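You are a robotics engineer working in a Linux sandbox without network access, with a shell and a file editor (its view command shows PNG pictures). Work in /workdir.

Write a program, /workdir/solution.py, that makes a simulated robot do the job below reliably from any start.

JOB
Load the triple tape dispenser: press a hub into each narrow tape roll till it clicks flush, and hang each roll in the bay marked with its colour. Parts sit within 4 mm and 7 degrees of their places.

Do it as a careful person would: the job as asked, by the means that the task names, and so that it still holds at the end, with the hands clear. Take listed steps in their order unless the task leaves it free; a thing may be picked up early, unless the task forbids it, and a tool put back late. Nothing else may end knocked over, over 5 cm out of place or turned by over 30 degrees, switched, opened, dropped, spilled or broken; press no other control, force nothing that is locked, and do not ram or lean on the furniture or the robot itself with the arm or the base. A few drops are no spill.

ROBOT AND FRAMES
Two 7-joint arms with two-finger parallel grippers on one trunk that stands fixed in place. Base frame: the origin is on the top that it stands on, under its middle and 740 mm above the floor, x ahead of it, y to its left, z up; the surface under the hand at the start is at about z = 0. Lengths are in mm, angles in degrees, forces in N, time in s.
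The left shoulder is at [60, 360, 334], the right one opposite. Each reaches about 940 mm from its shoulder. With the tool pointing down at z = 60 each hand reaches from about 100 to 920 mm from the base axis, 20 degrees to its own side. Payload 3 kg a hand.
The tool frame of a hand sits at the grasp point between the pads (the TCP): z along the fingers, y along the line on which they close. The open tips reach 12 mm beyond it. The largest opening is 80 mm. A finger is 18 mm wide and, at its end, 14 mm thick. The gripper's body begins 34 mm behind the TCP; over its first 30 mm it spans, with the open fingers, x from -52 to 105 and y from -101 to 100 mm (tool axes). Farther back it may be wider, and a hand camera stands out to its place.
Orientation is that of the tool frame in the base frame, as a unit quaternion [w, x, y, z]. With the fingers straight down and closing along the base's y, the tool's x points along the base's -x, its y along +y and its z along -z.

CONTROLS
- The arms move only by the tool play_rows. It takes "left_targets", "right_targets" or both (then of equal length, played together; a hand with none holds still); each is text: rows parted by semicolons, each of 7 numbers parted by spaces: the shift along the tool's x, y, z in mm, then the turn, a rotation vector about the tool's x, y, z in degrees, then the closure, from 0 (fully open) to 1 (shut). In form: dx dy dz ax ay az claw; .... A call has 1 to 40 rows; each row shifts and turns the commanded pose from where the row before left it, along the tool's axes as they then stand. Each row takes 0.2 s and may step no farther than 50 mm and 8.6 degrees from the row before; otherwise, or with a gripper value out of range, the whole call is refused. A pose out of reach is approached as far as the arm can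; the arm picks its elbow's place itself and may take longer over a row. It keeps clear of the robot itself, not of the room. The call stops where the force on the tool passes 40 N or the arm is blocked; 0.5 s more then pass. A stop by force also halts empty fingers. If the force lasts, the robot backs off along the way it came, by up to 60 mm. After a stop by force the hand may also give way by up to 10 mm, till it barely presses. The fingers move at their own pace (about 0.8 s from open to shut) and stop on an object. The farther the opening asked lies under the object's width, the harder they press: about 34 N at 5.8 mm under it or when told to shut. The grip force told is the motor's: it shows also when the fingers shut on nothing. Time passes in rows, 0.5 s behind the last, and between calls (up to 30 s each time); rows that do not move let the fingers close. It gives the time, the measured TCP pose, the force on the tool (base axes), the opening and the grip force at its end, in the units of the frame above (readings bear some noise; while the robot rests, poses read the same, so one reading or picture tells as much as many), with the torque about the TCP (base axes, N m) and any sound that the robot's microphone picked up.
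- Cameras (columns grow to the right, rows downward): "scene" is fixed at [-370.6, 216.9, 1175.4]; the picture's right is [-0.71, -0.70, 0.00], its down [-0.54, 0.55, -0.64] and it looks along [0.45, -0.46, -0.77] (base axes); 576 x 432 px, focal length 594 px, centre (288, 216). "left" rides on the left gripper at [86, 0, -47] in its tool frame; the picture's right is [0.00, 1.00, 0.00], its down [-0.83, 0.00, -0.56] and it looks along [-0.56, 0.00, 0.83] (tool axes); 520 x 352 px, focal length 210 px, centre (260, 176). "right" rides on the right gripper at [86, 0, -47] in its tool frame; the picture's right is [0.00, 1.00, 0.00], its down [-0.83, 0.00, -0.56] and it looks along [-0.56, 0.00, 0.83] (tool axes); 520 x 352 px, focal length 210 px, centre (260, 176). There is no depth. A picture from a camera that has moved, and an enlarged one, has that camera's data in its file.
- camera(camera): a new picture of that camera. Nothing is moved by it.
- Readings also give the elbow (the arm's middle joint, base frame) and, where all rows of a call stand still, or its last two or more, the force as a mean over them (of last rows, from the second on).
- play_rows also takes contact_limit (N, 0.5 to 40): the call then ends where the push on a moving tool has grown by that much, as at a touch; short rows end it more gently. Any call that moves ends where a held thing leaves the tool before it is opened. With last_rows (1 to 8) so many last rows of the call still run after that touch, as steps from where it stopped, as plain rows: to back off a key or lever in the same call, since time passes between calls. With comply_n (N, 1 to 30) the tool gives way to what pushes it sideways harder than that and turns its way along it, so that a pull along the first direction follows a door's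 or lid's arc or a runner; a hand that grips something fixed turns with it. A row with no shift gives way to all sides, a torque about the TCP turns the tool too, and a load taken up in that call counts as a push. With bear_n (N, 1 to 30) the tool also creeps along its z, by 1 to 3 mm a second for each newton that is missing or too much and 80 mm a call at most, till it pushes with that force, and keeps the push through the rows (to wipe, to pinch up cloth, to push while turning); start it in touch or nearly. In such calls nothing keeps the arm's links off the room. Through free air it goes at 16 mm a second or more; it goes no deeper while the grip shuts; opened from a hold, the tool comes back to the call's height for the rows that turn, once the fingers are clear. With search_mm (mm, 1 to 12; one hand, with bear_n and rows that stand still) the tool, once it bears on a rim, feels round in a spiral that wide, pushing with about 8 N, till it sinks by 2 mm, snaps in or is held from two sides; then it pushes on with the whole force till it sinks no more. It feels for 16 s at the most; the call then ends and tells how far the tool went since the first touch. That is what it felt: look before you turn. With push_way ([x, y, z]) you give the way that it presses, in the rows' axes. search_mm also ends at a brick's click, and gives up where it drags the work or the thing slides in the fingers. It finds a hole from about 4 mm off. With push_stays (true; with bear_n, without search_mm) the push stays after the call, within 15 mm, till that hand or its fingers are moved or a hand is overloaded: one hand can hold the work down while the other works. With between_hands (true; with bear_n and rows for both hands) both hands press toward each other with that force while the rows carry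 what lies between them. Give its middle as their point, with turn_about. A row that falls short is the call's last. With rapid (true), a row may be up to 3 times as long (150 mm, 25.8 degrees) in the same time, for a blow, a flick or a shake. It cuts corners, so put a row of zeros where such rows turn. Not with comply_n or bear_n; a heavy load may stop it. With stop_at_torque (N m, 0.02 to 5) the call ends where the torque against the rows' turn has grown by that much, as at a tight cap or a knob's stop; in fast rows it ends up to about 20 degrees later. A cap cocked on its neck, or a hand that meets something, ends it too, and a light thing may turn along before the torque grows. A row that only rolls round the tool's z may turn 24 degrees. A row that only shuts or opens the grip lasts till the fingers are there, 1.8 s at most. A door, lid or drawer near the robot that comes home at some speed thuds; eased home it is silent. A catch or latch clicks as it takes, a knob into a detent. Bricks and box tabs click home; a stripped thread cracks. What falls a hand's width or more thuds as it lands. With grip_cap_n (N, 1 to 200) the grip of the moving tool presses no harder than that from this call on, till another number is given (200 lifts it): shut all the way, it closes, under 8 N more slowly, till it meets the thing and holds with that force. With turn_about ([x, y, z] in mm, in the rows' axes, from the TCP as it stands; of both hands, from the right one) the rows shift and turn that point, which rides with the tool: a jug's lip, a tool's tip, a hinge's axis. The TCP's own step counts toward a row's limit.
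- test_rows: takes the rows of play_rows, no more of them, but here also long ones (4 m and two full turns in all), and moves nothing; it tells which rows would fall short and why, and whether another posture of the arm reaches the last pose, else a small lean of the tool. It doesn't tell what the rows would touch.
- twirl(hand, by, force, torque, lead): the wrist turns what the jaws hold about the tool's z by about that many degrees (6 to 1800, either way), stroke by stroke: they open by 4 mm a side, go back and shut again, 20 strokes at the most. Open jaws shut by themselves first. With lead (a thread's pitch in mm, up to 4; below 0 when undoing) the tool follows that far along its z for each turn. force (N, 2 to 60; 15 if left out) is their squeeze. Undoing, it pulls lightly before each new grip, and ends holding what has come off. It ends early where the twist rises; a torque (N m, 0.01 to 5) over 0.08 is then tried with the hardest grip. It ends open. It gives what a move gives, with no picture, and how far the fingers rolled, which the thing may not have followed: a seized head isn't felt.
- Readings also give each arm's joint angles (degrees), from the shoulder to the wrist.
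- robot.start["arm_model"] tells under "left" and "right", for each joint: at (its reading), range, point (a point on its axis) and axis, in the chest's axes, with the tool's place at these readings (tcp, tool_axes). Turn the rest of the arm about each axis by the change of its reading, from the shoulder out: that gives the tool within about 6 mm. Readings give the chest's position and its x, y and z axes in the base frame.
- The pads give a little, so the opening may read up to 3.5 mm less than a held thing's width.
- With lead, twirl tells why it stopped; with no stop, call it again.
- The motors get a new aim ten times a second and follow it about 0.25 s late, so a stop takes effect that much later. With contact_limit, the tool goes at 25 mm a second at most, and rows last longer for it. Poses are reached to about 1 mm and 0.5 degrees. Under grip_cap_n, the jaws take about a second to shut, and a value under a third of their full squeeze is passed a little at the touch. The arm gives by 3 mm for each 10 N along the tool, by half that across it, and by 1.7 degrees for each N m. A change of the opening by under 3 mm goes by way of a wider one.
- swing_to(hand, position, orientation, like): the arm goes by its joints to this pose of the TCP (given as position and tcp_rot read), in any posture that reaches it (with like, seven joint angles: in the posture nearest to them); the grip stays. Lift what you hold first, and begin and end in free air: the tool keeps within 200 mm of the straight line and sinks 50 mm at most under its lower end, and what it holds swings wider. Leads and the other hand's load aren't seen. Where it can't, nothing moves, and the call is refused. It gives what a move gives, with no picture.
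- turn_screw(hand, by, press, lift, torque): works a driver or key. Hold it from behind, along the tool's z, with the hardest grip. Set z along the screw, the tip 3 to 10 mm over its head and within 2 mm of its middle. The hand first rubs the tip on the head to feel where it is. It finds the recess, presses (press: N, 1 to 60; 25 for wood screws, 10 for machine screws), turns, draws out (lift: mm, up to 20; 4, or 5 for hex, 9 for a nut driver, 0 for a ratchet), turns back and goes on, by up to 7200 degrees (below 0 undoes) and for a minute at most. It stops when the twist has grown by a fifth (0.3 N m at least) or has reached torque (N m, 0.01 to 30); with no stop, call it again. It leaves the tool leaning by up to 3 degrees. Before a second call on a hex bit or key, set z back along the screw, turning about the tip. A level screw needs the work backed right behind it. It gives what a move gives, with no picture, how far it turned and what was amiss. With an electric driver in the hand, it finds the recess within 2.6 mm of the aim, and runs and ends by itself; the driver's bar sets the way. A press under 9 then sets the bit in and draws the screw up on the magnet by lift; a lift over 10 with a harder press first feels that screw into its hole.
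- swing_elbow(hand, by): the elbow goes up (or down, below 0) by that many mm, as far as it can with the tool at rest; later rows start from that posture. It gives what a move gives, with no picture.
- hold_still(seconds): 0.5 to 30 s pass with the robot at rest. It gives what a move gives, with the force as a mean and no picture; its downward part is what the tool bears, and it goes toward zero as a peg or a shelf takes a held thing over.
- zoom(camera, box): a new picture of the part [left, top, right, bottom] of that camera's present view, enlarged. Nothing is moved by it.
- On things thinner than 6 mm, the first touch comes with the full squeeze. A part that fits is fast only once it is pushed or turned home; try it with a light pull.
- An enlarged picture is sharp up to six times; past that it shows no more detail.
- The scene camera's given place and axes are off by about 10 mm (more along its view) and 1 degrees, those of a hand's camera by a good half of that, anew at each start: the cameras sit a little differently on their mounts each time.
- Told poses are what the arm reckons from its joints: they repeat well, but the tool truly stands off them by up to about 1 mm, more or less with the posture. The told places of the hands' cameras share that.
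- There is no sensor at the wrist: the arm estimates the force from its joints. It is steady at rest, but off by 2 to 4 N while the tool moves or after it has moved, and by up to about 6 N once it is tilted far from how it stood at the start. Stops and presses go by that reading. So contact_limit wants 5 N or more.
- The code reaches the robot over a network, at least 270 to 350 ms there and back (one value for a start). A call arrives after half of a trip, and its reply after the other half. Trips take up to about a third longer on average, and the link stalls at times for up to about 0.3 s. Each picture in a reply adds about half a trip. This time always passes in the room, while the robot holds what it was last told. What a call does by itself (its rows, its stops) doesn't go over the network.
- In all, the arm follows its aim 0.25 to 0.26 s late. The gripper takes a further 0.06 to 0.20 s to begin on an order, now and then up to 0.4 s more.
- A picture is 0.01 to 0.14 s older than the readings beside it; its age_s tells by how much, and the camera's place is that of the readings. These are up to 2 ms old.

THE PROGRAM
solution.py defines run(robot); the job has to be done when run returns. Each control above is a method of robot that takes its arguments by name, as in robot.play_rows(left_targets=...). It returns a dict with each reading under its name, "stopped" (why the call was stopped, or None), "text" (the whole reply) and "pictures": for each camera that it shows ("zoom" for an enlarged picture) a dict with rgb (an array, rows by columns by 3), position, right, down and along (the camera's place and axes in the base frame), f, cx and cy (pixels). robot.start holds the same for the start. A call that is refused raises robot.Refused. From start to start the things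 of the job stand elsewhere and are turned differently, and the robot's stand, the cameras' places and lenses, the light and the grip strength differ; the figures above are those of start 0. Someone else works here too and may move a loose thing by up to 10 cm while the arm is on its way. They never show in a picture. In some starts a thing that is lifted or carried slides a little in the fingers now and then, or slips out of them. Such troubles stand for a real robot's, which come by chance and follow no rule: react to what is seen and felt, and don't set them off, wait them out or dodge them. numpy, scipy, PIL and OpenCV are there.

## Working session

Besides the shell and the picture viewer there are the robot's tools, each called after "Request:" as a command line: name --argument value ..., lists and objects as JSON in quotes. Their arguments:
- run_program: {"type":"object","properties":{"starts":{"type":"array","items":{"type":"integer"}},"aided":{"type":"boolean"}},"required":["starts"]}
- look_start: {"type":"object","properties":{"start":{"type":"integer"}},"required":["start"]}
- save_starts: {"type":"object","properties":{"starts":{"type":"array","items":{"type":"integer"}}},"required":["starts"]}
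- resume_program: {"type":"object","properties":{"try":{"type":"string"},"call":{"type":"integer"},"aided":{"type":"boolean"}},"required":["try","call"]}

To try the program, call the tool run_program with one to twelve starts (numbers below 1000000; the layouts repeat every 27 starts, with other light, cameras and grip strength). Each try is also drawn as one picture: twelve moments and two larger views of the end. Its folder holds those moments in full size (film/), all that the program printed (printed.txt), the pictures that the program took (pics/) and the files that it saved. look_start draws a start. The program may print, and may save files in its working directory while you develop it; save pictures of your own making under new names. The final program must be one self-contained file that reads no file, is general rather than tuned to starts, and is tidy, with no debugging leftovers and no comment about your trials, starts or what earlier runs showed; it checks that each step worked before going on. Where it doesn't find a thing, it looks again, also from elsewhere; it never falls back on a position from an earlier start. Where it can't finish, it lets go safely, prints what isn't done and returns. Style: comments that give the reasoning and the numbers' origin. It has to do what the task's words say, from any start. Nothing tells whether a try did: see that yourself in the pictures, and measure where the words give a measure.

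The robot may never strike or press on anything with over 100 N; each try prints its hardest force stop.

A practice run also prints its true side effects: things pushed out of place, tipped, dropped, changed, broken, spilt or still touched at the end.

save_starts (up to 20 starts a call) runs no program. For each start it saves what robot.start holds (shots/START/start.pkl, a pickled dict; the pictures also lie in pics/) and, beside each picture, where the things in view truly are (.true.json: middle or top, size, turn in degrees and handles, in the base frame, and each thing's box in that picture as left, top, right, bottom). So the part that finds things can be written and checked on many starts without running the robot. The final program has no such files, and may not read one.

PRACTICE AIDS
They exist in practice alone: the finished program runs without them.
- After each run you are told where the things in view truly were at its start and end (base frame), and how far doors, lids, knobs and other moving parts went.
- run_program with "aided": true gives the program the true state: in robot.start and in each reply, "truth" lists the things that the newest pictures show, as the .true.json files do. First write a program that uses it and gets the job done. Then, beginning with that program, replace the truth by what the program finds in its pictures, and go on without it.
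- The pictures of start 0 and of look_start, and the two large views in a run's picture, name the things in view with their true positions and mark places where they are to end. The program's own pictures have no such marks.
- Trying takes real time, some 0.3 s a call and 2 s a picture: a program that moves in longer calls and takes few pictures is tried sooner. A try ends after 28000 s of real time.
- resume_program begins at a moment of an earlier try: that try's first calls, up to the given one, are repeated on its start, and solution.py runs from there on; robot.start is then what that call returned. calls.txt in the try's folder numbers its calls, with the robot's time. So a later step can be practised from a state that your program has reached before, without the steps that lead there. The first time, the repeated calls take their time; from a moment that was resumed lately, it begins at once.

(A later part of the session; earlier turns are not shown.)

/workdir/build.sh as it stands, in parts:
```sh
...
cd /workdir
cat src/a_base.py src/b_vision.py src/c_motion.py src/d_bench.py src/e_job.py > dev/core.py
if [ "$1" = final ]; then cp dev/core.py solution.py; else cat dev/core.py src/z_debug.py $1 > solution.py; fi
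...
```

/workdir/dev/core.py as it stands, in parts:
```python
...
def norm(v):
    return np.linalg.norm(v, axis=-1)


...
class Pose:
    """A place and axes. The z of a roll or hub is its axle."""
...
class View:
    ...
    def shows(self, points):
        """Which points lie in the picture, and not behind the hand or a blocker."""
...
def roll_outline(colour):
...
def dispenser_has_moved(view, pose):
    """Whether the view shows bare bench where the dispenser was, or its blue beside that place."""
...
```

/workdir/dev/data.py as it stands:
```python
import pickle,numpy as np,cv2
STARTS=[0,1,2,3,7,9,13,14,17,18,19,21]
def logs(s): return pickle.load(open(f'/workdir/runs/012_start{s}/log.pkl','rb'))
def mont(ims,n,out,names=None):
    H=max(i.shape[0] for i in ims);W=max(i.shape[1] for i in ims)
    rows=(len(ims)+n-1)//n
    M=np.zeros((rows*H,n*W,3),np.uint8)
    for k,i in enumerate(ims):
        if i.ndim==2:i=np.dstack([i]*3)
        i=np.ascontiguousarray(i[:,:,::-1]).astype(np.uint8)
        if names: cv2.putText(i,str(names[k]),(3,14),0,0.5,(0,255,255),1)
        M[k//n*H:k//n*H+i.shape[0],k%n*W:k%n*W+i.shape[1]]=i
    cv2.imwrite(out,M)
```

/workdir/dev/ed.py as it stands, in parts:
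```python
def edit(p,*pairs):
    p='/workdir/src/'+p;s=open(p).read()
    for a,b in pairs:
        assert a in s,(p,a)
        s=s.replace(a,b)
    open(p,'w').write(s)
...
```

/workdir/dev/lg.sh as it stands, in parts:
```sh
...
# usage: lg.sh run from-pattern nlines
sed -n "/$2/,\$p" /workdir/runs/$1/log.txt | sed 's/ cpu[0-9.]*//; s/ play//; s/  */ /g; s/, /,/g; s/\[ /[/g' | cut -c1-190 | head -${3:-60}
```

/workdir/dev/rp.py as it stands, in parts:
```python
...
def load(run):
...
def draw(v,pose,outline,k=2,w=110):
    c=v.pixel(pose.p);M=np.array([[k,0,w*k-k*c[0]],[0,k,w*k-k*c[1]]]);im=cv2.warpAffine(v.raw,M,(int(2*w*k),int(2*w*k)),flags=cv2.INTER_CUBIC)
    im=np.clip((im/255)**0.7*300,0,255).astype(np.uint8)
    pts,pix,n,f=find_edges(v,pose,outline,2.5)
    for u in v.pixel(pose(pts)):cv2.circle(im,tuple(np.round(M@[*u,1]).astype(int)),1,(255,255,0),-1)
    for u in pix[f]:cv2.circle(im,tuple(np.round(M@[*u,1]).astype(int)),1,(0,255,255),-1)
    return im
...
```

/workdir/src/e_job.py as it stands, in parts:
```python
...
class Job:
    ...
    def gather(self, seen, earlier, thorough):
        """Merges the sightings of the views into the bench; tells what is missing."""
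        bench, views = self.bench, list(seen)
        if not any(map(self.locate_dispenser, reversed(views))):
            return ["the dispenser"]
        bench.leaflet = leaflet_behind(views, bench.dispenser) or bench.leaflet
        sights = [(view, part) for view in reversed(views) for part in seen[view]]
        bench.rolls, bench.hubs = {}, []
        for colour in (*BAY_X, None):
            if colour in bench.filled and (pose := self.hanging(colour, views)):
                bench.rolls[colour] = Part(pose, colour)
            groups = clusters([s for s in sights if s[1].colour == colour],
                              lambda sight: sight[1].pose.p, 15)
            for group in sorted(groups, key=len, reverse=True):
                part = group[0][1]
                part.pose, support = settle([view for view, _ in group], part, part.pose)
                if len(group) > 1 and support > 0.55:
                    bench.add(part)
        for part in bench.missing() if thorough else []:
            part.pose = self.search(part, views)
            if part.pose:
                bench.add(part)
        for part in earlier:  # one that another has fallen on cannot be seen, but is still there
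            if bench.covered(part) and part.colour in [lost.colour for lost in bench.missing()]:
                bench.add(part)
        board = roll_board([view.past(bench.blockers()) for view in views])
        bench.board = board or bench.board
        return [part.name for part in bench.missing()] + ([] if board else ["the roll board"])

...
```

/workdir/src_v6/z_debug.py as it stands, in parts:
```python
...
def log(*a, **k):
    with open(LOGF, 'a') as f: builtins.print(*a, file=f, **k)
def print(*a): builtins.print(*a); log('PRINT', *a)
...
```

Request:
run_program --starts '[135,143,146,152,157,81,163,169]' --aided true

```text
start 135: the program ran to its end; ended at 782 s after 368 calls; force stops 0; side effects: none; picture: runs/031_start135/film.png
truly, at the start (base frame, mm): triple tape dispenser middle [322.0, -369.0, 46.0], turned -93.0 degrees; narrow red tape roll middle [341.0, -743.0, 24.0], turned -157.0 degrees; narrow green tape roll middle [108.0, -695.0, 21.0], turned 140.0 degrees; narrow yellow tape roll middle [132.0, -533.0, 20.0], turned 171.0 degrees; tape hub middle [454.0, -171.0, 21.0], turned -79.0 degrees; tape hub middle [129.0, -137.0, 21.0], turned 93.0 degrees; tape hub middle [253.0, -214.0, 24.0], turned 90.0 degrees; tape loading leaflet middle [614.0, -370.0, 133.0], turned -90.0 degrees; tape roll board middle [264.0, -643.0, 6.0], turned -104.0 degrees; steel roller middle [300.0, 13.0, 23.0], turned 90.0 degrees; hub board middle [300.0, -160.0, 6.0], turned -90.0 degrees; steel roller middle [300.0, 75.0, 23.0], turned 90.0 degrees; roller board middle [300.0, 75.0, 7.0], turned -90.0 degrees
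truly, at the end (base frame, mm): triple tape dispenser middle [322.0, -369.0, 46.0], turned -93.0 degrees; narrow red tape roll middle [359.0, -321.0, 70.0], turned 177.0 degrees; narrow green tape roll middle [356.0, -370.0, 70.0], turned -3.0 degrees; narrow yellow tape roll middle [354.0, -419.0, 70.0], turned 177.0 degrees; tape hub middle [359.0, -321.0, 70.0], turned -3.0 degrees; tape hub middle [356.0, -370.0, 70.0], turned 177.0 degrees; tape hub middle [354.0, -419.0, 70.0], turned -3.0 degrees; hub board middle [300.0, -160.0, 6.0], turned -90.0 degrees; tape loading leaflet middle [614.0, -370.0, 133.0], turned -90.0 degrees; steel roller middle [300.0, 13.0, 23.0], turned 90.0 degrees
Setback: the right hand did not get there (stopped in row 8 (right hand): the held thing left the tool; the commanded pose is now the measured one)
Setback: practice drop
Setback: practice drop
Setback: the hub does not enter the red roll

start 143: the program ran to its end; ended at 468 s after 231 calls; force stops 0; side effects: none; picture: runs/031_start143/film.png
truly, at the start (base frame, mm): triple tape dispenser middle [333.0, 42.0, 46.0], turned 90.0 degrees; narrow red tape roll middle [415.0, -176.0, 24.0], turned 44.0 degrees; narrow green tape roll middle [239.0, -316.0, 21.0], turned -3.0 degrees; narrow yellow tape roll middle [237.0, -140.0, 22.0], turned 143.0 degrees; tape hub middle [276.0, 306.0, 24.0], turned 94.0 degrees; tape hub middle [374.0, 259.0, 24.0], turned 94.0 degrees; tape hub middle [284.0, 198.0, 24.0], turned 94.0 degrees; tape loading leaflet middle [613.0, -68.0, 133.0], turned -89.0 degrees; steel roller middle [300.0, 413.0, 23.0], turned 90.0 degrees; hub board middle [327.0, 256.0, 6.0], turned -86.0 degrees; steel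 roller middle [300.0, 475.0, 23.0], turned 90.0 degrees; roller board middle [300.0, 475.0, 7.0], turned -90.0 degrees; rubber roller middle [300.0, 537.0, 23.0], turned 90.0 degrees; tape roll board middle [372.0, -213.0, 6.0], turned -90.0 degrees; thumb nut middle [450.0, 645.0, 8.0], turned 90.0 degrees
truly, at the end (base frame, mm): triple tape dispenser middle [333.0, 42.0, 46.0], turned 90.0 degrees; narrow red tape roll middle [297.0, -7.0, 70.0], turned 0.0 degrees; narrow green tape roll middle [298.0, 42.0, 70.0], turned 180.0 degrees; narrow yellow tape roll middle [298.0, 92.0, 70.0], turned 0.0 degrees; tape hub middle [298.0, 92.0, 70.0], turned 180.0 degrees; tape hub middle [297.0, -7.0, 70.0], turned 0.0 degrees; tape hub middle [298.0, 42.0, 70.0], turned 180.0 degrees; hub board middle [327.0, 256.0, 6.0], turned -86.0 degrees; tape loading leaflet middle [613.0, -68.0, 133.0], turned -89.0 degrees; steel roller middle [300.0, 413.0, 23.0], turned 90.0 degrees; tape roll board middle [372.0, -213.0, 6.0], turned -90.0 degrees
Setback: the green roll has moved
Setback: the green roll has moved

start 146: the program ran to its end; ended at 1771 s after 800 calls; force stops 0; side effects: none; picture: runs/031_start146/film.png
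truly, at the start (base frame, mm): triple tape dispenser middle [308.0, -314.0, 46.0], turned -89.0 degrees; narrow red tape roll middle [397.0, -668.0, 24.0], turned -17.0 degrees; narrow green tape roll middle [174.0, -741.0, 20.0], turned 135.0 degrees; narrow yellow tape roll middle [140.0, -549.0, 19.0], turned -38.0 degrees; tape hub middle [267.0, -35.0, 24.0], turned 95.0 degrees; tape hub middle [365.0, -82.0, 24.0], turned 95.0 degrees; tape hub middle [276.0, -143.0, 24.0], turned 95.0 degrees; tape loading leaflet middle [557.0, -261.0, 133.0], turned -94.0 degrees; hub board middle [318.0, -85.0, 6.0], turned -85.0 degrees; tape roll board middle [299.0, -603.0, 6.0], turned -89.0 degrees; steel roller middle [250.0, 63.0, 23.0], turned 90.0 degrees
truly, at the end (base frame, mm): triple tape dispenser middle [308.0, -314.0, 46.0], turned -89.0 degrees; narrow red tape roll middle [342.0, -263.0, 70.0], turned -178.0 degrees; narrow green tape roll middle [344.0, -314.0, 70.0], turned -179.0 degrees; narrow yellow tape roll middle [241.0, -675.0, 24.0], turned -29.0 degrees; tape hub middle [342.0, -263.0, 70.0], turned -178.0 degrees; tape hub middle [442.0, -358.0, 38.0], turned 88.0 degrees; tape hub middle [344.0, -314.0, 70.0], turned -179.0 degrees; hub board middle [318.0, -85.0, 6.0], turned -85.0 degrees; steel roller middle [250.0, 63.0, 23.0], turned 90.0 degrees; steel roller middle [250.0, 125.0, 23.0], turned 90.0 degrees; roller board middle [250.0, 125.0, 7.0], turned -90.0 degrees; rubber roller middle [250.0, 187.0, 23.0], turned 90.0 degrees; tape loading leaflet middle [558.0, -261.0, 133.0], turned -94.0 degrees
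Setback: practice drop
Setback: practice drop
Setback: the hand cannot get at the parts that are left
Setback: the hand cannot get at the parts that are left
Setback: the hand cannot get at the parts that are left
Setback: the yellow roll has slipped out of the hand
Setback: the yellow roll has slipped out of the hand
Setback: the hand cannot get at the parts that are left
Setback: the hand cannot get at the parts that are left
Setback: the hand cannot get at the parts that are left
Setback: the hand cannot get at the parts that are left
Setback: the hand cannot get at the parts that are left
Setback: the right hand did not get there (stopped in row 5 (right hand): the held thing left the tool; the commanded pose is now the measured one)
Setback: the hand cannot get at the parts that are left
Setback: the hand cannot get at the parts that are left
Setback: the hand cannot get at the parts that are left
Setback: the hand cannot get at the parts that are left
Setback: the hand cannot get at the parts that are left
Setback: the hand cannot get at the parts that are left
Setback: the hand cannot get at the parts that are left
Setback: the hand cannot get at the parts that are left
Setback: the hand cannot get at the parts that are left
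Setback: the hand cannot get at the parts that are left
Not done: no roll hangs in these bays: yellow

start 152: the program ran to its end; ended at 773 s after 331 calls; force stops 0; side effects: none; picture: runs/031_start152/film.png
truly, at the start (base frame, mm): triple tape dispenser middle [333.0, -275.0, 46.0], turned -88.0 degrees; narrow red tape roll middle [366.0, -448.0, 24.0], turned 92.0 degrees; narrow green tape roll middle [224.0, -695.0, 19.0], turned -49.0 degrees; narrow yellow tape roll middle [136.0, -540.0, 19.0], turned -166.0 degrees; tape hub middle [341.0, 6.0, 24.0], turned 75.0 degrees; tape hub middle [419.0, -70.0, 24.0], turned 75.0 degrees; tape hub middle [71.0, -174.0, 21.0], turned 60.0 degrees; tape loading leaflet middle [612.0, -234.0, 133.0], turned -89.0 degrees; hub board middle [373.0, -58.0, 6.0], turned -105.0 degrees; tape roll board middle [290.0, -527.0, 6.0], turned -87.0 degrees; steel roller middle [300.0, 113.0, 23.0], turned 90.0 degrees
truly, at the end (base frame, mm): triple tape dispenser middle [333.0, -275.0, 46.0], turned -88.0 degrees; narrow red tape roll middle [352.0, -524.0, 24.0], turned 52.0 degrees; narrow green tape roll middle [233.0, -600.0, 24.0], turned 52.0 degrees; narrow yellow tape roll middle [224.0, -462.0, 24.0], turned -134.0 degrees; tape hub middle [352.0, -524.0, 24.0], turned 16.0 degrees; tape hub middle [233.0, -600.0, 24.0], turned -167.0 degrees; tape hub middle [257.0, -235.0, 113.0], turned 24.0 degrees; tape roll board middle [290.0, -527.0, 6.0], turned -87.0 degrees
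Setback: practice drop
Setback: practice drop
Setback: not found: the dispenser
Setback: not found: the dispenser
Setback: not found: the dispenser
Setback: not found: the dispenser
Setback: not found: the dispenser
Setback: not found: the dispenser
Setback: not found: the dispenser
Setback: not found: the dispenser
Not done: no roll hangs in these bays: red, green, yellow

start 157: the program ran to its end; ended at 715 s after 340 calls; force stops 0; side effects: none; picture: runs/031_start157/film.png
truly, at the start (base frame, mm): triple tape dispenser middle [291.0, -370.0, 46.0], turned -95.0 degrees; narrow red tape roll middle [299.0, -633.0, 24.0], turned 99.0 degrees; narrow green tape roll middle [258.0, -794.0, 21.0], turned -113.0 degrees; tape hub middle [227.0, -97.0, 24.0], turned 95.0 degrees; tape hub middle [459.0, -188.0, 21.0], turned -174.0 degrees; tape hub middle [237.0, -205.0, 24.0], turned 95.0 degrees; steel roller middle [300.0, 13.0, 23.0], turned 90.0 degrees; steel roller middle [300.0, 75.0, 23.0], turned 90.0 degrees; tape loading leaflet middle [614.0, -370.0, 133.0], turned -90.0 degrees; roller board middle [300.0, 75.0, 7.0], turned -90.0 degrees; thumb nut middle [450.0, 245.0, 8.0], turned 90.0 degrees; rubber roller middle [300.0, 137.0, 23.0], turned 90.0 degrees; hub board middle [279.0, -146.0, 6.0], turned -85.0 degrees; tape roll board middle [238.0, -643.0, 6.0], turned -81.0 degrees; thumb nut middle [450.0, 320.0, 8.0], turned 90.0 degrees; roller track leaflet middle [614.0, 380.0, 133.0], turned -90.0 degrees
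truly, at the end (base frame, mm): triple tape dispenser middle [291.0, -370.0, 46.0], turned -95.0 degrees; narrow red tape roll middle [330.0, -323.0, 70.0], turned -5.0 degrees; narrow green tape roll middle [326.0, -375.0, 70.0], turned -5.0 degrees; narrow yellow tape roll middle [322.0, -423.0, 70.0], turned 175.0 degrees; tape hub middle [326.0, -375.0, 70.0], turned 175.0 degrees; tape hub middle [330.0, -323.0, 70.0], turned 175.0 degrees; tape hub middle [322.0, -423.0, 70.0], turned -5.0 degrees; hub board middle [279.0, -146.0, 6.0], turned -85.0 degrees; tape loading leaflet middle [614.0, -370.0, 133.0], turned -90.0 degrees; steel roller middle [300.0, 13.0, 23.0], turned 90.0 degrees
Setback: practice drop
Setback: the right hand did not get there (stopped in row 1 (right hand): the held thing left the tool; the commanded pose is now the measured one)
Setback: the right hand did not get there (stopped in row 10 (right hand): the held thing left the tool; the commanded pose is now the measured one)
Setback: practice drop
Setback: practice drop

start 81: the program ran to its end; ended at 648 s after 306 calls; force stops 0; side effects: none; picture: runs/031_start81/film.png
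truly, at the start (base frame, mm): triple tape dispenser middle [322.0, -369.0, 46.0], turned -93.0 degrees; narrow red tape roll middle [341.0, -743.0, 24.0], turned -157.0 degrees; narrow green tape roll middle [108.0, -695.0, 21.0], turned 140.0 degrees; narrow yellow tape roll middle [132.0, -533.0, 20.0], turned 171.0 degrees; tape hub middle [454.0, -171.0, 21.0], turned -79.0 degrees; tape hub middle [129.0, -137.0, 21.0], turned 93.0 degrees; tape hub middle [253.0, -214.0, 24.0], turned 90.0 degrees; steel roller middle [300.0, 13.0, 23.0], turned 90.0 degrees; tape loading leaflet middle [614.0, -370.0, 133.0], turned -90.0 degrees; tape roll board middle [264.0, -643.0, 6.0], turned -104.0 degrees; steel roller middle [300.0, 75.0, 23.0], turned 90.0 degrees; hub board middle [300.0, -160.0, 6.0], turned -90.0 degrees; roller board middle [300.0, 75.0, 7.0], turned -90.0 degrees; rubber roller middle [300.0, 137.0, 23.0], turned 90.0 degrees; thumb nut middle [450.0, 245.0, 8.0], turned 90.0 degrees
truly, at the end (base frame, mm): triple tape dispenser middle [322.0, -369.0, 46.0], turned -93.0 degrees; narrow red tape roll middle [360.0, -322.0, 70.0], turned 177.0 degrees; narrow green tape roll middle [356.0, -372.0, 70.0], turned 176.0 degrees; narrow yellow tape roll middle [354.0, -420.0, 70.0], turned 177.0 degrees; tape hub middle [360.0, -322.0, 70.0], turned -3.0 degrees; tape hub middle [354.0, -420.0, 70.0], turned -3.0 degrees; tape hub middle [356.0, -372.0, 70.0], turned -4.0 degrees; hub board middle [300.0, -160.0, 6.0], turned -90.0 degrees; tape loading leaflet middle [614.0, -370.0, 133.0], turned -90.0 degrees; steel roller middle [300.0, 13.0, 23.0], turned 90.0 degrees
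Setback: practice drop
Setback: the right hand did not get there (stopped in row 5 (right hand): the held thing left the tool; the commanded pose is now the measured one)
Setback: practice drop

start 163: the program ran to its end; ended at 661 s after 305 calls; force stops 0; side effects: none; picture: runs/031_start163/film.png
truly, at the start (base frame, mm): triple tape dispenser middle [266.0, -153.0, 46.0], turned -87.0 degrees; narrow red tape roll middle [373.0, -588.0, 24.0], turned -133.0 degrees; narrow green tape roll middle [196.0, -554.0, 21.0], turned -52.0 degrees; narrow yellow tape roll middle [262.0, -374.0, 24.0], turned -173.0 degrees; tape hub middle [194.0, 107.0, 24.0], turned 95.0 degrees; tape hub middle [293.0, 62.0, 24.0], turned 95.0 degrees; tape hub middle [205.0, 0.0, 24.0], turned 95.0 degrees; tape loading leaflet middle [591.0, -70.0, 133.0], turned -85.0 degrees; tape roll board middle [341.0, -462.0, 6.0], turned -93.0 degrees
truly, at the end (base frame, mm): triple tape dispenser middle [266.0, -153.0, 46.0], turned -87.0 degrees; narrow red tape roll middle [298.0, -102.0, 70.0], turned 3.0 degrees; narrow green tape roll middle [301.0, -152.0, 70.0], turned 3.0 degrees; narrow yellow tape roll middle [304.0, -201.0, 70.0], turned -176.0 degrees; tape hub middle [304.0, -201.0, 70.0], turned 4.0 degrees; tape hub middle [298.0, -102.0, 70.0], turned -177.0 degrees; tape hub middle [301.0, -152.0, 70.0], turned -177.0 degrees; tape loading leaflet middle [591.0, -70.0, 133.0], turned -85.0 degrees; hub board middle [246.0, 58.0, 6.0], turned -85.0 degrees; steel roller middle [300.0, 213.0, 23.0], turned 90.0 degrees
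Setback: practice drop
Setback: practice drop
Setback: practice drop

start 169: the program ran to its end; ended at 721 s after 336 calls; force stops 0; side effects: none; picture: runs/031_start169/film.png
truly, at the start (base frame, mm): triple tape dispenser middle [282.0, -351.0, 46.0], turned -90.0 degrees; narrow red tape roll middle [331.0, -535.0, 24.0], turned -104.0 degrees; narrow green tape roll middle [169.0, -732.0, 21.0], turned -91.0 degrees; narrow yellow tape roll middle [124.0, -535.0, 21.0], turned 56.0 degrees; tape hub middle [267.0, -95.0, 24.0], turned 90.0 degrees; tape hub middle [461.0, -258.0, 21.0], turned 179.0 degrees; tape hub middle [267.0, -203.0, 24.0], turned 90.0 degrees; tape roll board middle [264.0, -598.0, 6.0], turned -89.0 degrees; tape loading leaflet middle [615.0, -397.0, 133.0], turned -91.0 degrees; steel roller middle [300.0, 13.0, 23.0], turned 90.0 degrees; hub board middle [314.0, -149.0, 6.0], turned -90.0 degrees; roller board middle [300.0, 75.0, 7.0], turned -90.0 degrees; thumb nut middle [450.0, 245.0, 8.0], turned 90.0 degrees
truly, at the end (base frame, mm): triple tape dispenser middle [282.0, -351.0, 46.0], turned -90.0 degrees; narrow red tape roll middle [317.0, -300.0, 70.0], turned 0.0 degrees; narrow green tape roll middle [317.0, -352.0, 70.0], turned 0.0 degrees; narrow yellow tape roll middle [316.0, -401.0, 70.0], turned -180.0 degrees; tape hub middle [317.0, -352.0, 70.0], turned 180.0 degrees; tape hub middle [317.0, -300.0, 70.0], turned -180.0 degrees; tape hub middle [316.0, -401.0, 70.0], turned 0.0 degrees; hub board middle [314.0, -149.0, 6.0], turned -90.0 degrees; tape loading leaflet middle [615.0, -397.0, 133.0], turned -91.0 degrees; steel roller middle [300.0, 13.0, 23.0],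 turned 90.0 degrees; tape roll board middle [264.0, -598.0, 6.0], turned -89.0 degrees
Setback: practice drop
Setback: the right hand did not get there (stopped in row 1 (right hand): the held thing left the tool; the commanded pose is now the measured one)
Setback: practice drop
Setback: practice drop
Setback: the red roll has moved
```

```bash
cd /workdir; grep -h "BENCH" runs/031_start146/log.txt | sed 's/  */ /g' | cut -c1-330 | sed -n '2,5p;12p;20p'; grep "TRUE tape hub \[44" runs/031_start146/log.txt | tail -2; grep "TRUE tape hub \[25" runs/031_start152/log.txt | tail -2; cat > /tmp/m.py <<'E'
import sys;sys.path.insert(0,'/workdir/dev')
from rp import *
ims=[]
for run,p in (('031_start146',[442,-358,38]),('031_start152',[257,-235,113])):
    R,view=load(run);I=[k for k,r in enumerate(R) if r[0]=='camera'][-22:];p=np.array(p,float)
    V=sorted((v for v in map(view,I) if v.shows(p)),key=lambda v:norm(v.eye.p-p))
    ims+=[draw(v,Pose(p),pin_outline,2.5,100) for v in V[0:7:3]]
mont(ims,3,'/tmp/a.png',list(range(len(ims))))
E
python /tmp/m.py
```

```text
 BENCH [red[ 361.5 -603.5 24. ]t0.0,green[ 240.5 -675. 24. ]t0.0,yellow[ 236.9 -534.8 24. ]t0.0,hub[ 276.1 -143. 24. ]t0.0,hub[267.1 -35.6 24. ]t0.0,hub[ 442.7 -358.8 37.5]t90.0] P[ 308.6 -314. -0. ]t0.0 P[ 299.3 -603.2 0. ]t0.0 P[ 464. -254.7 0. ]t0.0 set()
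 BENCH [red[ 362.1 -605.2 24. ]t0.0,green[ 240.3 -675. 24. ]t0.0,yellow[ 236.7 -534.7 24. ]t0.0,hub[ 359.6 -151.7 33.8]t14.8,hub[ 442.5 -358.4 37.5]t90.0] P[ 308.6 -314. 0. ]t0.0 P[ 299.2 -603.1 0. ]t0.0 P[ 463.9 -254.6 0. ]t0.0 {'red'}
 BENCH [red[ 342.4 -263.5 70.5]t89.8,green[ 343.7 -313.6 70.8]t89.9,yellow[ 241.4 -675.9 24. ]t0.0,hub[ 442.5 -358.3 37.5]t90.0] P[ 308.5 -313.8 -0. ]t0.0 P[ 299.2 -603.2 0. ]t0.0 P[ 463.8 -254.6 0. ]t0.0 {'green', 'red'}
 BENCH [red[ 342.6 -263.4 70.4]t89.9,green[ 344. -313.3 70.9]t89.8,yellow[ 241.1 -675.6 24. ]t0.0,hub[ 442.4 -358.2 37.5]t90.0] P[ 308.7 -313.7 0. ]t0.0 P[ 299.3 -603. 0. ]t0.0 P[ 463.8 -254.5 0. ]t0.0 {'green', 'red'}
 BENCH [red[ 342.4 -263.6 70.2]t89.8,green[ 343.8 -313.6 70.6]t89.8,yellow[ 242.3 -676.4 24. ]t0.0,hub[ 442.5 -358.4 37.5]t90.0] P[ 308.8 -313.9 0. ]t0.0 P[ 299.4 -603.2 0. ]t0.0 P[ 463.9 -254.5 0. ]t0.0 {'green', 'red'}
 BENCH [red[ 342.3 -263.4 70.4]t89.8,green[ 343.7 -313.5 70.9]t89.7,yellow[ 241. -676. 24.]t0.0,hub[ 442.4 -358. 37.5]t90.0] P[ 308.7 -313.8 -0. ]t0.0 P[ 299.3 -603. 0. ]t0.0 P[ 464.5 -255.2 0. ]t0.0 {'green', 'red'}
      TRUE tape hub [442.0, -358.0, 38.0] 88.0 90
      TRUE tape hub [257.0, -235.0, 113.0] 24.0 0
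```

View /tmp/a.png

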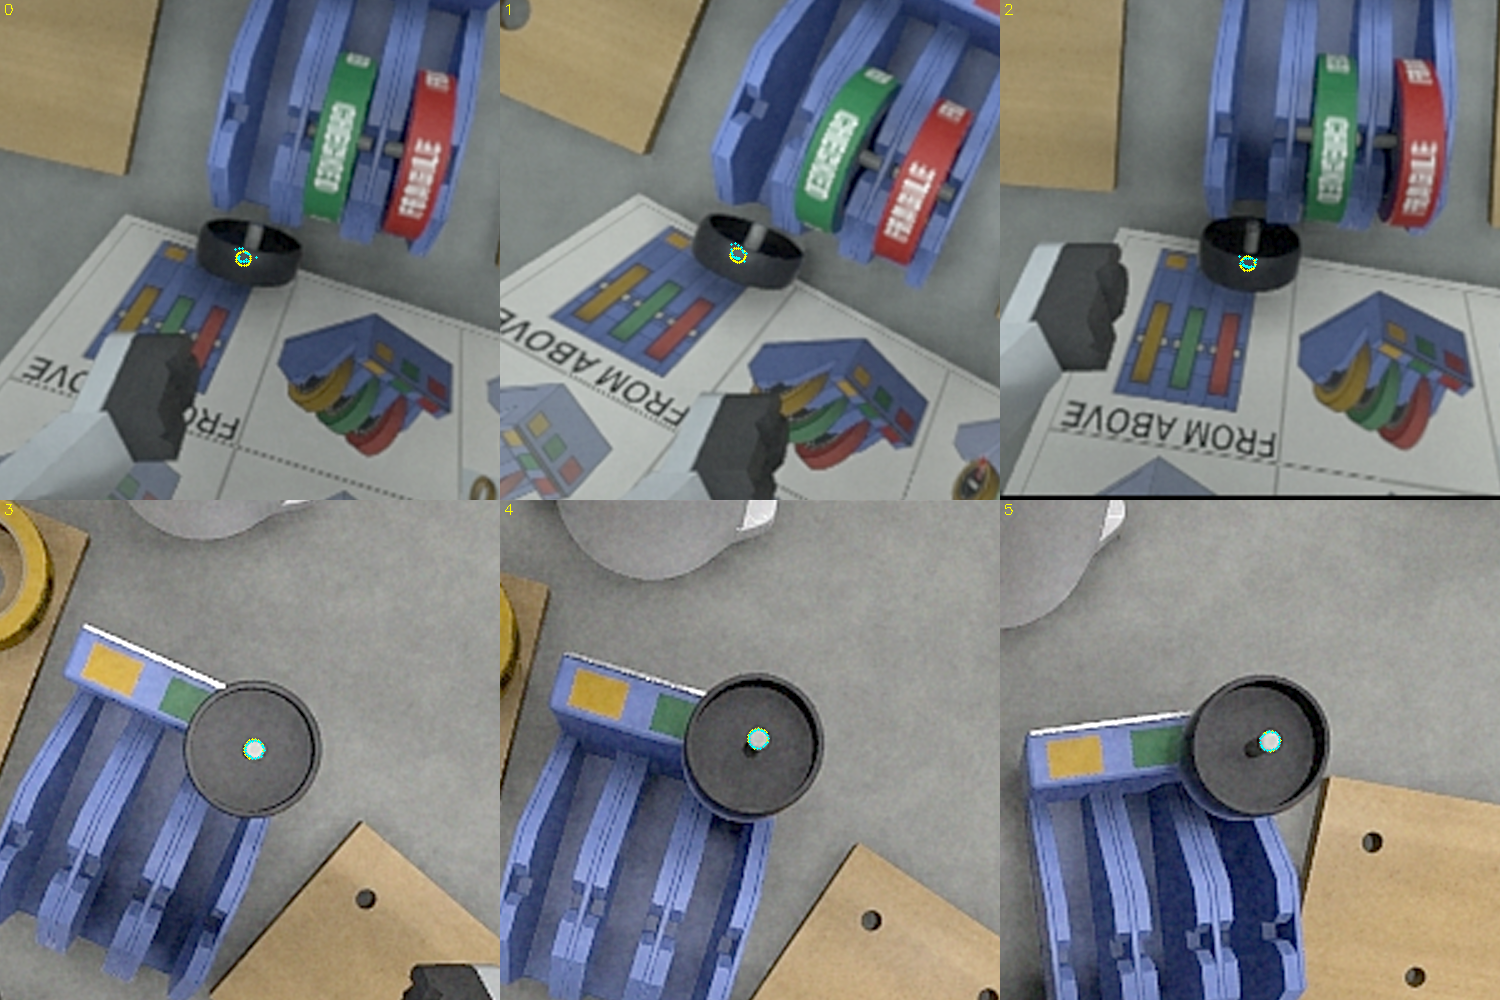

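```bash
cd /workdir && export OMP_NUM_THREADS=1 OPENBLAS_NUM_THREADS=1; python - <<'E'
import sys;sys.path.insert(0,'dev')
from ed import *
edit('e_job.py',('''        if not any(map(self.locate_dispenser, reversed(views))):
            return ["the dispenser"]
''','''        if not any(map(self.locate_dispenser, reversed(views))):
            # A fallen part may hide its marks; its body then has to show where it last stood.
            if not bench.dispenser or any(dispenser_has_moved(v, bench.dispenser) for v in views):
                return ["the dispenser"]
'''))
E
./build.sh; python dev/t_gather.py 031_start152; python dev/sum.py 031 | grep -v "cannot get\|practice drop\|not found: the disp\|left the tool" | cut -c1-200; dev/lg.sh 031_start135 'the hub does not enter' 3; grep -n "does not enter" runs/031_start135/log.txt
```

```text
1876 solution.py
031_start152 S2@141 3/10 [] dev-1.0
031_start152 S3@162 3/10 [] dev-1.0
031_start152 S4@183 3/10 [] dev-1.0
031_start152 S5@204 3/10 [] dev-1.0
031_start152 S6@231 3/10 [] dev-1.0
031_start152 S7@257 3/10 [] dev-1.0
031_start152 S8@278 3/10 [] dev-1.0
031_start152 S9@307 3/10 [] dev-1.0
031_start81 0 Scccp!Sp!Sppp!SpchchchS elbow -577.1
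     83 PRINT DROP a hub 79
     168 PRINT DROP a hub 22
031_start135 0 Sc!Scccp!Spp!Spcp!SpchchchS elbow -583.0
     103 PRINT DROP a hub 50
     152 PRINT DROP a hub -14
     220 PRINT Setback: the hub does not enter the red roll
031_start143 8 Scc!!cpppchchchS elbow -406.9
     55 PRINT Setback: the green roll has moved
     61 PRINT Setback: the green roll has moved
031_start146 11 Scccp!Spp!Spchchcc!Scc!Scc!Sc!Sc!Sccc!Scc!Scc!Scc!Scc!Sc!Sccc!Scc!S!S!S!S!S!S!S!S! elbow -553.8
     77 PRINT DROP a hub 68
     116 PRINT DROP a hub -62
     338 PRINT Setback: the yellow roll has slipped out of the hand
     364 PRINT Setback: the yellow roll has slipped out of the hand
     800 PRINT Not done: no roll hangs in these bays: yellow
031_start152 17 Scccp!Sppp!S!S!S!S!S!S!S!S! elbow -506.9
     76 PRINT DROP a hub 74
     135 PRINT DROP a hub -29
     331 PRINT Not done: no roll hangs in these bays: red, green, yellow
031_start157 22 Sccp!Sp!Sp!Spp!Spp!SpchchchS elbow -574.0
     69  69 travel play r t157.3 cpu0.2 [464.2, -447.6, 181.4] F [0, 0, 0] op 16.0 q [-12, -8, 0, 153, 0, 34, 14] ['heard: thud']
     69 PRINT DROP a hub -76
     161 PRINT DROP a hub -19
     204 PRINT DROP a hub 9
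031_start163 1 Scccp!Spp!Spp!SpchchchS elbow -487.0
     79 PRINT DROP a hub -65
     120 PRINT DROP a hub 49
     161  161 travel play r t362.2 cpu0.3 [391.6, -274.4, 168.3] F [0, -3, 0] op 15.8 q [15, -17, 0, 166, -5, 31, -83] ['heard: thud']
     161 PRINT DROP a hub 89
031_start169 7 Scccp!Sp!Spp!Spp!Spc!hchchS elbow -569.0
     76 PRINT DROP a hub -39
     142 PRINT DROP a hub -58
     180 PRINT DROP a hub 62
     231 PRINT Setback: the red roll has moved
PRINT Setback: the hub does not enter the red roll
> let_go
 221 g hold r t463.0 [327.3,-659.3,91.8] F [2,2,1] op 8.8 q [-44,17,-5,135,2,58,-180] 
528:PRINT Setback: the hub does not enter the red roll
```

```bash
cd /workdir && sed -n '455,528p' runs/031_start135/log.txt | grep -v "camera$\|^> check" | sed 's/ cpu[0-9.]*//; s/ play//; s/  */ /g; s/, /,/g; s/\[ /[/g; s/ q \[[^]]*\]//' | cut -c1-170
```

```text
 202 go r t429.2 [400.1,-788.8,80.9] F [-1,0,0] op 8.8 
 203 go r t434.6 [332.8,-676.9,176.8] F [1,1,0] op 8.8 
 TRUE tape hub [338.0,-682.0,159.0] 155.0 25
 fit find 1 outline [P[324.3 -658.1 26.6]t0.8,0.96]
 fit find 1 outline [P[323.3 -656.7 24. ]t0.0,0.76]
 fit check_seat 1 outline [P[323.3 -656.7 24. ]t0.0,0.76]
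 fit check_seat 1 hole_outline [P[323.4 -657.9 12. ]t0.0,0.59]
 fit check_grip 1 hub_outline [P[337.8 -683.1 162.2]t24.0,0.72]
 fit check_grip 1 hub_outline [P[337.9 -682.7 163.2]t3.7,0.51]
 fit check_grip 1 hub_outline [P[338. -682.9 163.4]t3.8,0.51]
 fit check_grip 1 hub_outline [P[337.9 -683.1 162.2]t24.1,0.74]
< check_grip = None grip P[10.7 0.6 13.4]t33.9
 205 go r t437.1 [328.4,-661.3,88.7] F [1,3,1] op 8.8 
 TRUE tape hub [328.0,-661.0,69.0] 153.0 1
 fit check_grip 1 hub_outline [P[328.3 -662.2 71.3]t1.2,0.87]
< check_grip = None grip P[11. 0.6 13.8]t34.9
 fit press 1 outline [P[324.2 -656.2 24. ]t0.0,0.32]
 207 feel r t440.8 [323.6,-655.6,66.6] F [1,2,2] op 8.8 ["stopped in row 11 (right hand): the force on the tool changed by as much as was asked; the commanded pose now li
 208 go r t442.0 [328.3,-661.6,89.0] F [2,4,2] op 8.8 
 209 go r t444.0 [333.0,-672.0,175.2] F [1,1,-1] op 8.8 
 TRUE tape hub [337.0,-677.0,157.0] 154.0 21
 fit find 1 outline [P[324.4 -657.7 26.4]t0.7,0.95]
 fit find 1 outline [P[323.5 -656.3 24. ]t0.0,0.78]
 fit check_seat 1 outline [P[323.6 -656.3 24. ]t0.0,0.78]
 fit check_seat 1 hole_outline [P[323.5 -657.7 12. ]t0.0,0.56]
 fit check_grip 1 hub_outline [P[337.1 -677.8 159.1]t20.9,0.76]
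 fit check_grip 1 hub_outline [P[337.1 -677.8 159.1]t20.9,0.76]
 fit check_grip 1 hub_outline [P[337.1 -677.8 159.1]t20.9,0.78]
 fit check_grip 1 hub_outline [P[336.5 -676.8 160.8]t27.9,0.27]
< check_grip = None grip P[10.1 0.6 14.6]t31.0
 211 go r t446.3 [328.7,-661.8,89.8] F [3,3,1] op 8.6 
 TRUE tape hub [328.0,-660.0,68.0] 156.0 0
 fit check_grip 1 hub_outline [P[328.1 -661.7 69.8]t1.7,0.85]
 fit check_grip 1 hub_outline [P[328.1 -661.7 69.8]t1.7,0.84]
 fit check_grip 1 hub_outline [P[328.1 -661.7 69.8]t1.7,0.86]
 fit check_grip 1 hub_outline [P[330.6 -666.6 67.3]t17.9,0.34]
< check_grip = None grip P[10.5 0.7 16.3]t30.7
 fit press 1 outline [P[324. -656.3 24. ]t0.0,0.30]
 213 feel r t450.0 [323.9,-655.2,68.7] F [2,2,3] op 8.4 ["stopped in row 11 (right hand): the force on the tool changed by as much as was asked; the commanded pose now li
 214 go r t451.2 [328.0,-661.0,91.1] F [2,3,1] op 8.4 
 215 go r t453.6 [328.0,-667.7,181.0] F [0,1,0] op 8.4 
 TRUE tape hub [332.0,-672.0,160.0] 160.0 19
 fit find 1 outline [P[324.3 -657.6 26.6]t0.8,0.92]
 fit find 1 outline [P[323.4 -656.1 24. ]t0.0,0.77]
 fit check_seat 1 outline [P[323.4 -656.2 24. ]t0.0,0.77]
 fit check_seat 1 hole_outline [P[323.5 -657.5 12. ]t0.0,0.59]
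 fit check_grip 1 hub_outline [P[332.1 -673. 162.3]t18.7,0.85]
 fit check_grip 1 hub_outline [P[332.1 -672.9 162.3]t18.7,0.83]
 fit check_grip 1 hub_outline [P[332.1 -672.9 162.3]t18.7,0.85]
 fit check_grip 1 hub_outline [P[332.8 -673.3 163.2]t24.5,0.45]
< check_grip = None grip P[10.5 0.7 17.1]t28.9
 217 go r t456.0 [329.2,-660.2,92.1] F [0,2,0] op 8.8 
 TRUE tape hub [328.0,-659.0,70.0] 159.0 1
 fit check_grip 1 hub_outline [P[328.4 -660.5 72.2]t3.4,0.82]
 fit check_grip 1 hub_outline [P[328.4 -660.5 72.2]t3.4,0.82]
 fit check_grip 1 hub_outline [P[328.4 -660.5 72.2]t3.4,0.82]
 fit check_grip 1 hub_outline [P[328.4 -660.5 72.2]t3.4,0.84]
< check_grip = None grip P[10.6 0.7 17.2]t29.3
 fit press 1 outline [P[324.4 -656.6 24. ]t0.0,0.39]
 219 feel r t459.9 [323.1,-655.4,67.5] F [1,2,0] op 8.8 ["stopped in row 12 (right hand): the force on the tool changed by as much as was asked; the commanded pose now li
 220 go r t461.1 [327.3,-659.3,91.9] F [2,2,1] op 8.8 
PRINT Setback: the hub does not enter the red roll
```

```bash
cd /workdir && grep -n "TRUE narrow red\|TRUE tape roll board\|^> put\|^< put\|^> press\|^> grasp red\|BENCH" runs/031_start135/log.txt | sed 's/  */ /g' | cut -c1-140 | head -40; cat > /tmp/m.py <<'E'
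import sys;sys.path.insert(0,'/workdir/dev')
from rp import *
R,view=load('031_start135');ims=[]
for i in (204,206,210):
    v=view(i);ims+=[draw(v,Pose([323.3,-656.7,24]),roll_outline('red'),2.5,100)]
mont(ims,3,'/tmp/a.png',list(range(len(ims))))
E
python /tmp/m.py
```

```text
12: TRUE narrow red tape roll [341.0, -743.0, 24.0] -157.0 0
34: TRUE tape roll board [264.0, -643.0, 6.0] -104.0 0
54: BENCH [red[ 341.2 -744.5 24. ]t0.0,green[ 107.4 -695.2 23.1]t9.6,yellow[ 131.2 -532.8 21.2]t8.6,hub[ 453.9 -171.1 24. ]t0.0,hub[ 252.5 -
72:> put P[ 187.8 -697. 24. ]t0.0
111: BENCH [red[ 341.5 -744.4 24. ]t0.0,green[ 147.7 -699.9 24. ]t0.0,yellow[ 131.3 -532.8 21. ]t8.5,hub[ 453.9 -170.7 24. ]t0.0,hub[ 128.8 
129:> put P[ 188.7 -696.5 24. ]t0.0
142:< put = None grip None
143:> grasp red[ 341.5 -744.4 24. ]t0.0 P[ 0. -46. 4.]t0.0
158:> put P[ 323.1 -657.3 24. ]t0.0
161: TRUE narrow red tape roll [323.0, -656.0, 74.0] -147.0 0
171:< put = None grip None
175: TRUE narrow red tape roll [324.0, -657.0, 24.0] -147.0 0
185:> put P[ 222. -560.5 24. ]t0.0
195:< put = None grip None
196:> press hub[ 453.9 -170.7 24. ]t0.0 red[ 324.4 -657.4 26.3]t0.0 P[ 0. 0. 17.5]t0.0
246: BENCH [red[ 323.8 -659. 24. ]t0.0,green[ 187.3 -698.5 24. ]t0.0,yellow[ 219.2 -560.4 24. ]t0.0,hub[ 128.8 -136.2 24. ]t0.0,hub[ 252.8 -
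247:> press hub[ 128.8 -136.2 24. ]t0.0 green[ 187.3 -698.5 24. ]t0.0 P[-9.7 0. 16.9]t30.0
314:> press hub[ 252.8 -213.2 24. ]t0.0 yellow[ 219.2 -560.4 24. ]t0.0 P[-9.7 0. 16.9]t30.0
365: BENCH [red[ 323.6 -658.8 24. ]t0.0,green[ 184.6 -693.9 24. ]t0.0,yellow[ 219.3 -560.5 24. ]t0.0,hub[ 341.8 -347.5 115. ]t1.5,hub[ 501.2
366:> press hub[ 341.8 -347.5 115. ]t1.5 yellow[ 219.3 -560.5 24. ]t0.0 P[-6.4 0. 17.7]t20.0
427:> put P[ 380. -812. 37.5]t90.0
438:< put = None grip None
439:> press hub[ 380.2 -812.6 40.1]t89.8 red[ 323.6 -658.8 24. ]t0.0 P[11.4 0. 16.2]t35.0
540: TRUE narrow red tape roll [321.0, -652.0, 24.0] -148.0 0
561: BENCH [red[ 321.4 -654. 24. ]t0.0,green[ 184.8 -693.7 24. ]t0.0,yellow[ 219.3 -559.2 24. ]t0.0,hub[ 379.2 -810.7 24.5]t4.8] P[ 321.5 -3
562:> press hub[ 379.2 -810.7 24.5]t4.8 red[ 321.4 -654. 24. ]t0.0 P[ 0. 0. 17.5]t0.0
608:> grasp red[ 321.3 -653.7 24. ]t0.0 P[-14.5 0. 14.5]t45.0
611: TRUE narrow red tape roll [322.0, -653.0, 24.0] -148.0 0
624:> put P[ 349.5 -684.3 66. ]t90.0
627: TRUE narrow red tape roll [356.0, -692.0, 111.0] 44.0 90
635:< put = None grip None
636:> grasp red[ 349.4 -685.2 66.5]t89.8 P[ 0. 0. 51.3]t90.0
642: TRUE narrow red tape roll [347.0, -681.0, 66.0] 46.0 90
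658: TRUE narrow red tape roll [344.0, -288.0, 215.0] 177.0 90
662: TRUE narrow red tape roll [358.0, -321.0, 179.0] 177.0 90
671: TRUE narrow red tape roll [342.0, -287.0, 216.0] 176.0 91
675: TRUE narrow red tape roll [359.0, -322.0, 177.0] 177.0 90
684: TRUE narrow red tape roll [342.0, -287.0, 215.0] 177.0 91
688: TRUE narrow red tape roll [358.0, -322.0, 178.0] 177.0 91
697: TRUE narrow red tape roll [360.0, -321.0, 70.0] 177.0 90
```

View /tmp/a.png

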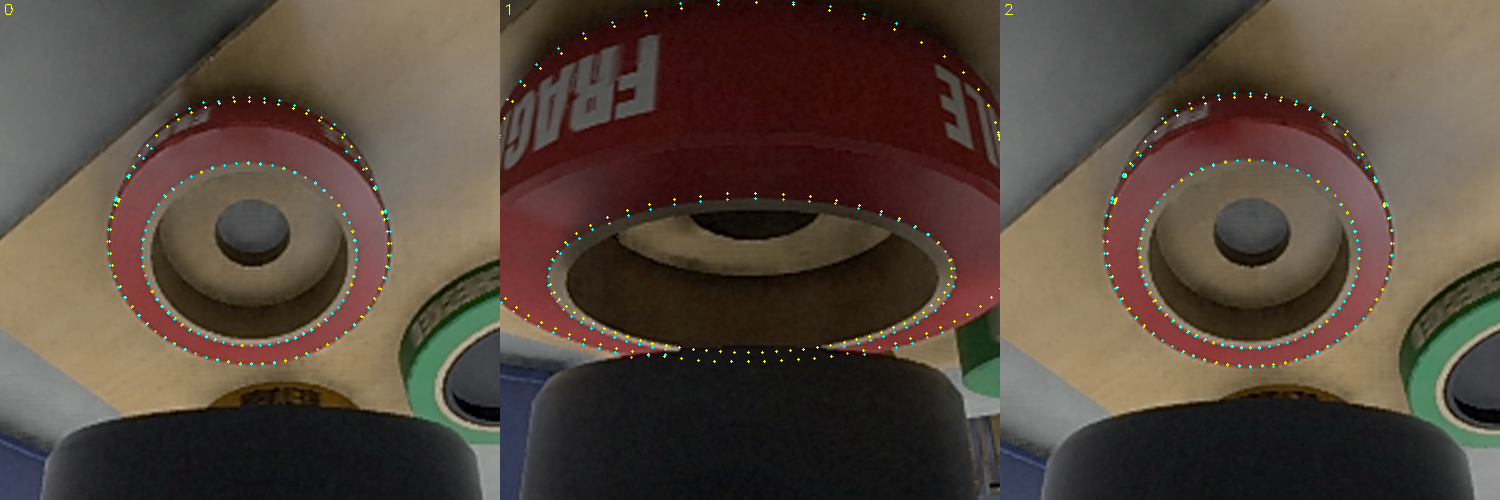

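```bash
cd /workdir && cat dev/t_cal.py; cat > /tmp/m.py <<'E'
import glob,re,numpy as np
out=[]
for d in sorted(glob.glob('runs/02[89]*')+glob.glob('runs/03*')):
    L=open(d+'/log.txt').read()
    z=[float(m.split()[2]) for m in re.findall(r'fit find 1 outline \[P\[([^\]]*)\][^\n]*\n *fit find 1 outline \[P\[[^\]]* 24\. *\]',L)]
    out.append((round(np.median(z)-24,1),d[5:8]+'_'+d[14:],int(d[14:])%27))
print(sorted(out))
E
python /tmp/m.py | sed 's/np.float64//g'
```

```text
import sys,glob,time;sys.path.insert(0,'/workdir/dev')
import core
from rp import *
from multiprocessing import Pool
np.set_printoptions(precision=1)
_ls=core.least_squares
last=[None]
def ls(f,x,**k):
    r=_ls(f,x,**k)
    if 'loss' in k:last[0]=r
    return r
core.least_squares=ls
def one(f):
    R,view=load(f.split('/')[1]);I=[i for i,(n,k,r) in enumerate(R) if n=='camera'][:6]
    t0=time.process_time();m0,o,t=calibrate([view(i,True) for i in I]);out=f'{f[14:17]} {m0} n{len(last[0].fun)-6} {time.process_time()-t0:.1f}s'
    for e in ([8,-8,-42],[-12,11,-8],[-8,8,42]):
        V=[view(i,True) for i in I];d=m0[:3]-e
        for v in V:v.told=v.eye=v.told@Pose(d)
        out+=f' | h{sum(len(standing_hubs(v)) for v in V[:2])} d{sum(dispenser_in(v) is not None for v in V[:2])}'
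        try:m=calibrate(V)[0];out+=f' {m[:3]-e} n{len(last[0].fun)-6}'
        except Setback as s:out+=' FAIL '+str(s)[:10]
    return out
for l in Pool(2).imap(one,sorted(glob.glob('runs/02[37]*/rec.pkl'))):print(l,flush=True)
[((-0.3), '028_100', 19), ((-0.3), '029_137', 2), ((0.0), '028_95', 14), ((0.1), '029_150', 15), ((0.1), '029_154', 19), ((0.2), '030_302', 5), ((0.3), '030_311', 14), ((0.4), '029_138', 3), ((0.4), '029_141', 6), ((0.4), '029_146', 11), ((0.4), '029_161', 26), ((0.5), '028_88', 7), ((0.5), '029_157', 22), ((0.5), '030_301', 4), ((0.5), '030_305', 8), ((0.5), '031_146', 11), ((0.5), '031_157', 22), ((0.6), '029_152', 17), ((0.6), '030_303', 6), ((0.6), '030_307', 10), ((0.6), '030_310', 13), ((0.6), '031_152', 17), ((0.6), '031_163', 1), ((0.6), '031_81', 0), ((0.7), '029_148', 13), ((0.7), '030_304', 7), ((0.7), '030_308', 11), ((0.7), '030_309', 12), ((0.8), '028_106', 25), ((0.8), '028_81', 0), ((0.8), '028_83', 2), ((0.8), '028_97', 16), ((0.8), '029_135', 0), ((0.8), '029_143', 8), ((0.9), '028_85', 4), ((0.9), '031_143', 8), ((0.9), '031_169', 7), ((1.1), '030_300', 3), ((1.2), '028_105', 24), ((1.8), '028_90', 9), ((1.9), '028_93', 12), ((2.0), '030_306', 9), ((2.1), '028_237', 21), ((2.4), '031_135', 0)]
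```

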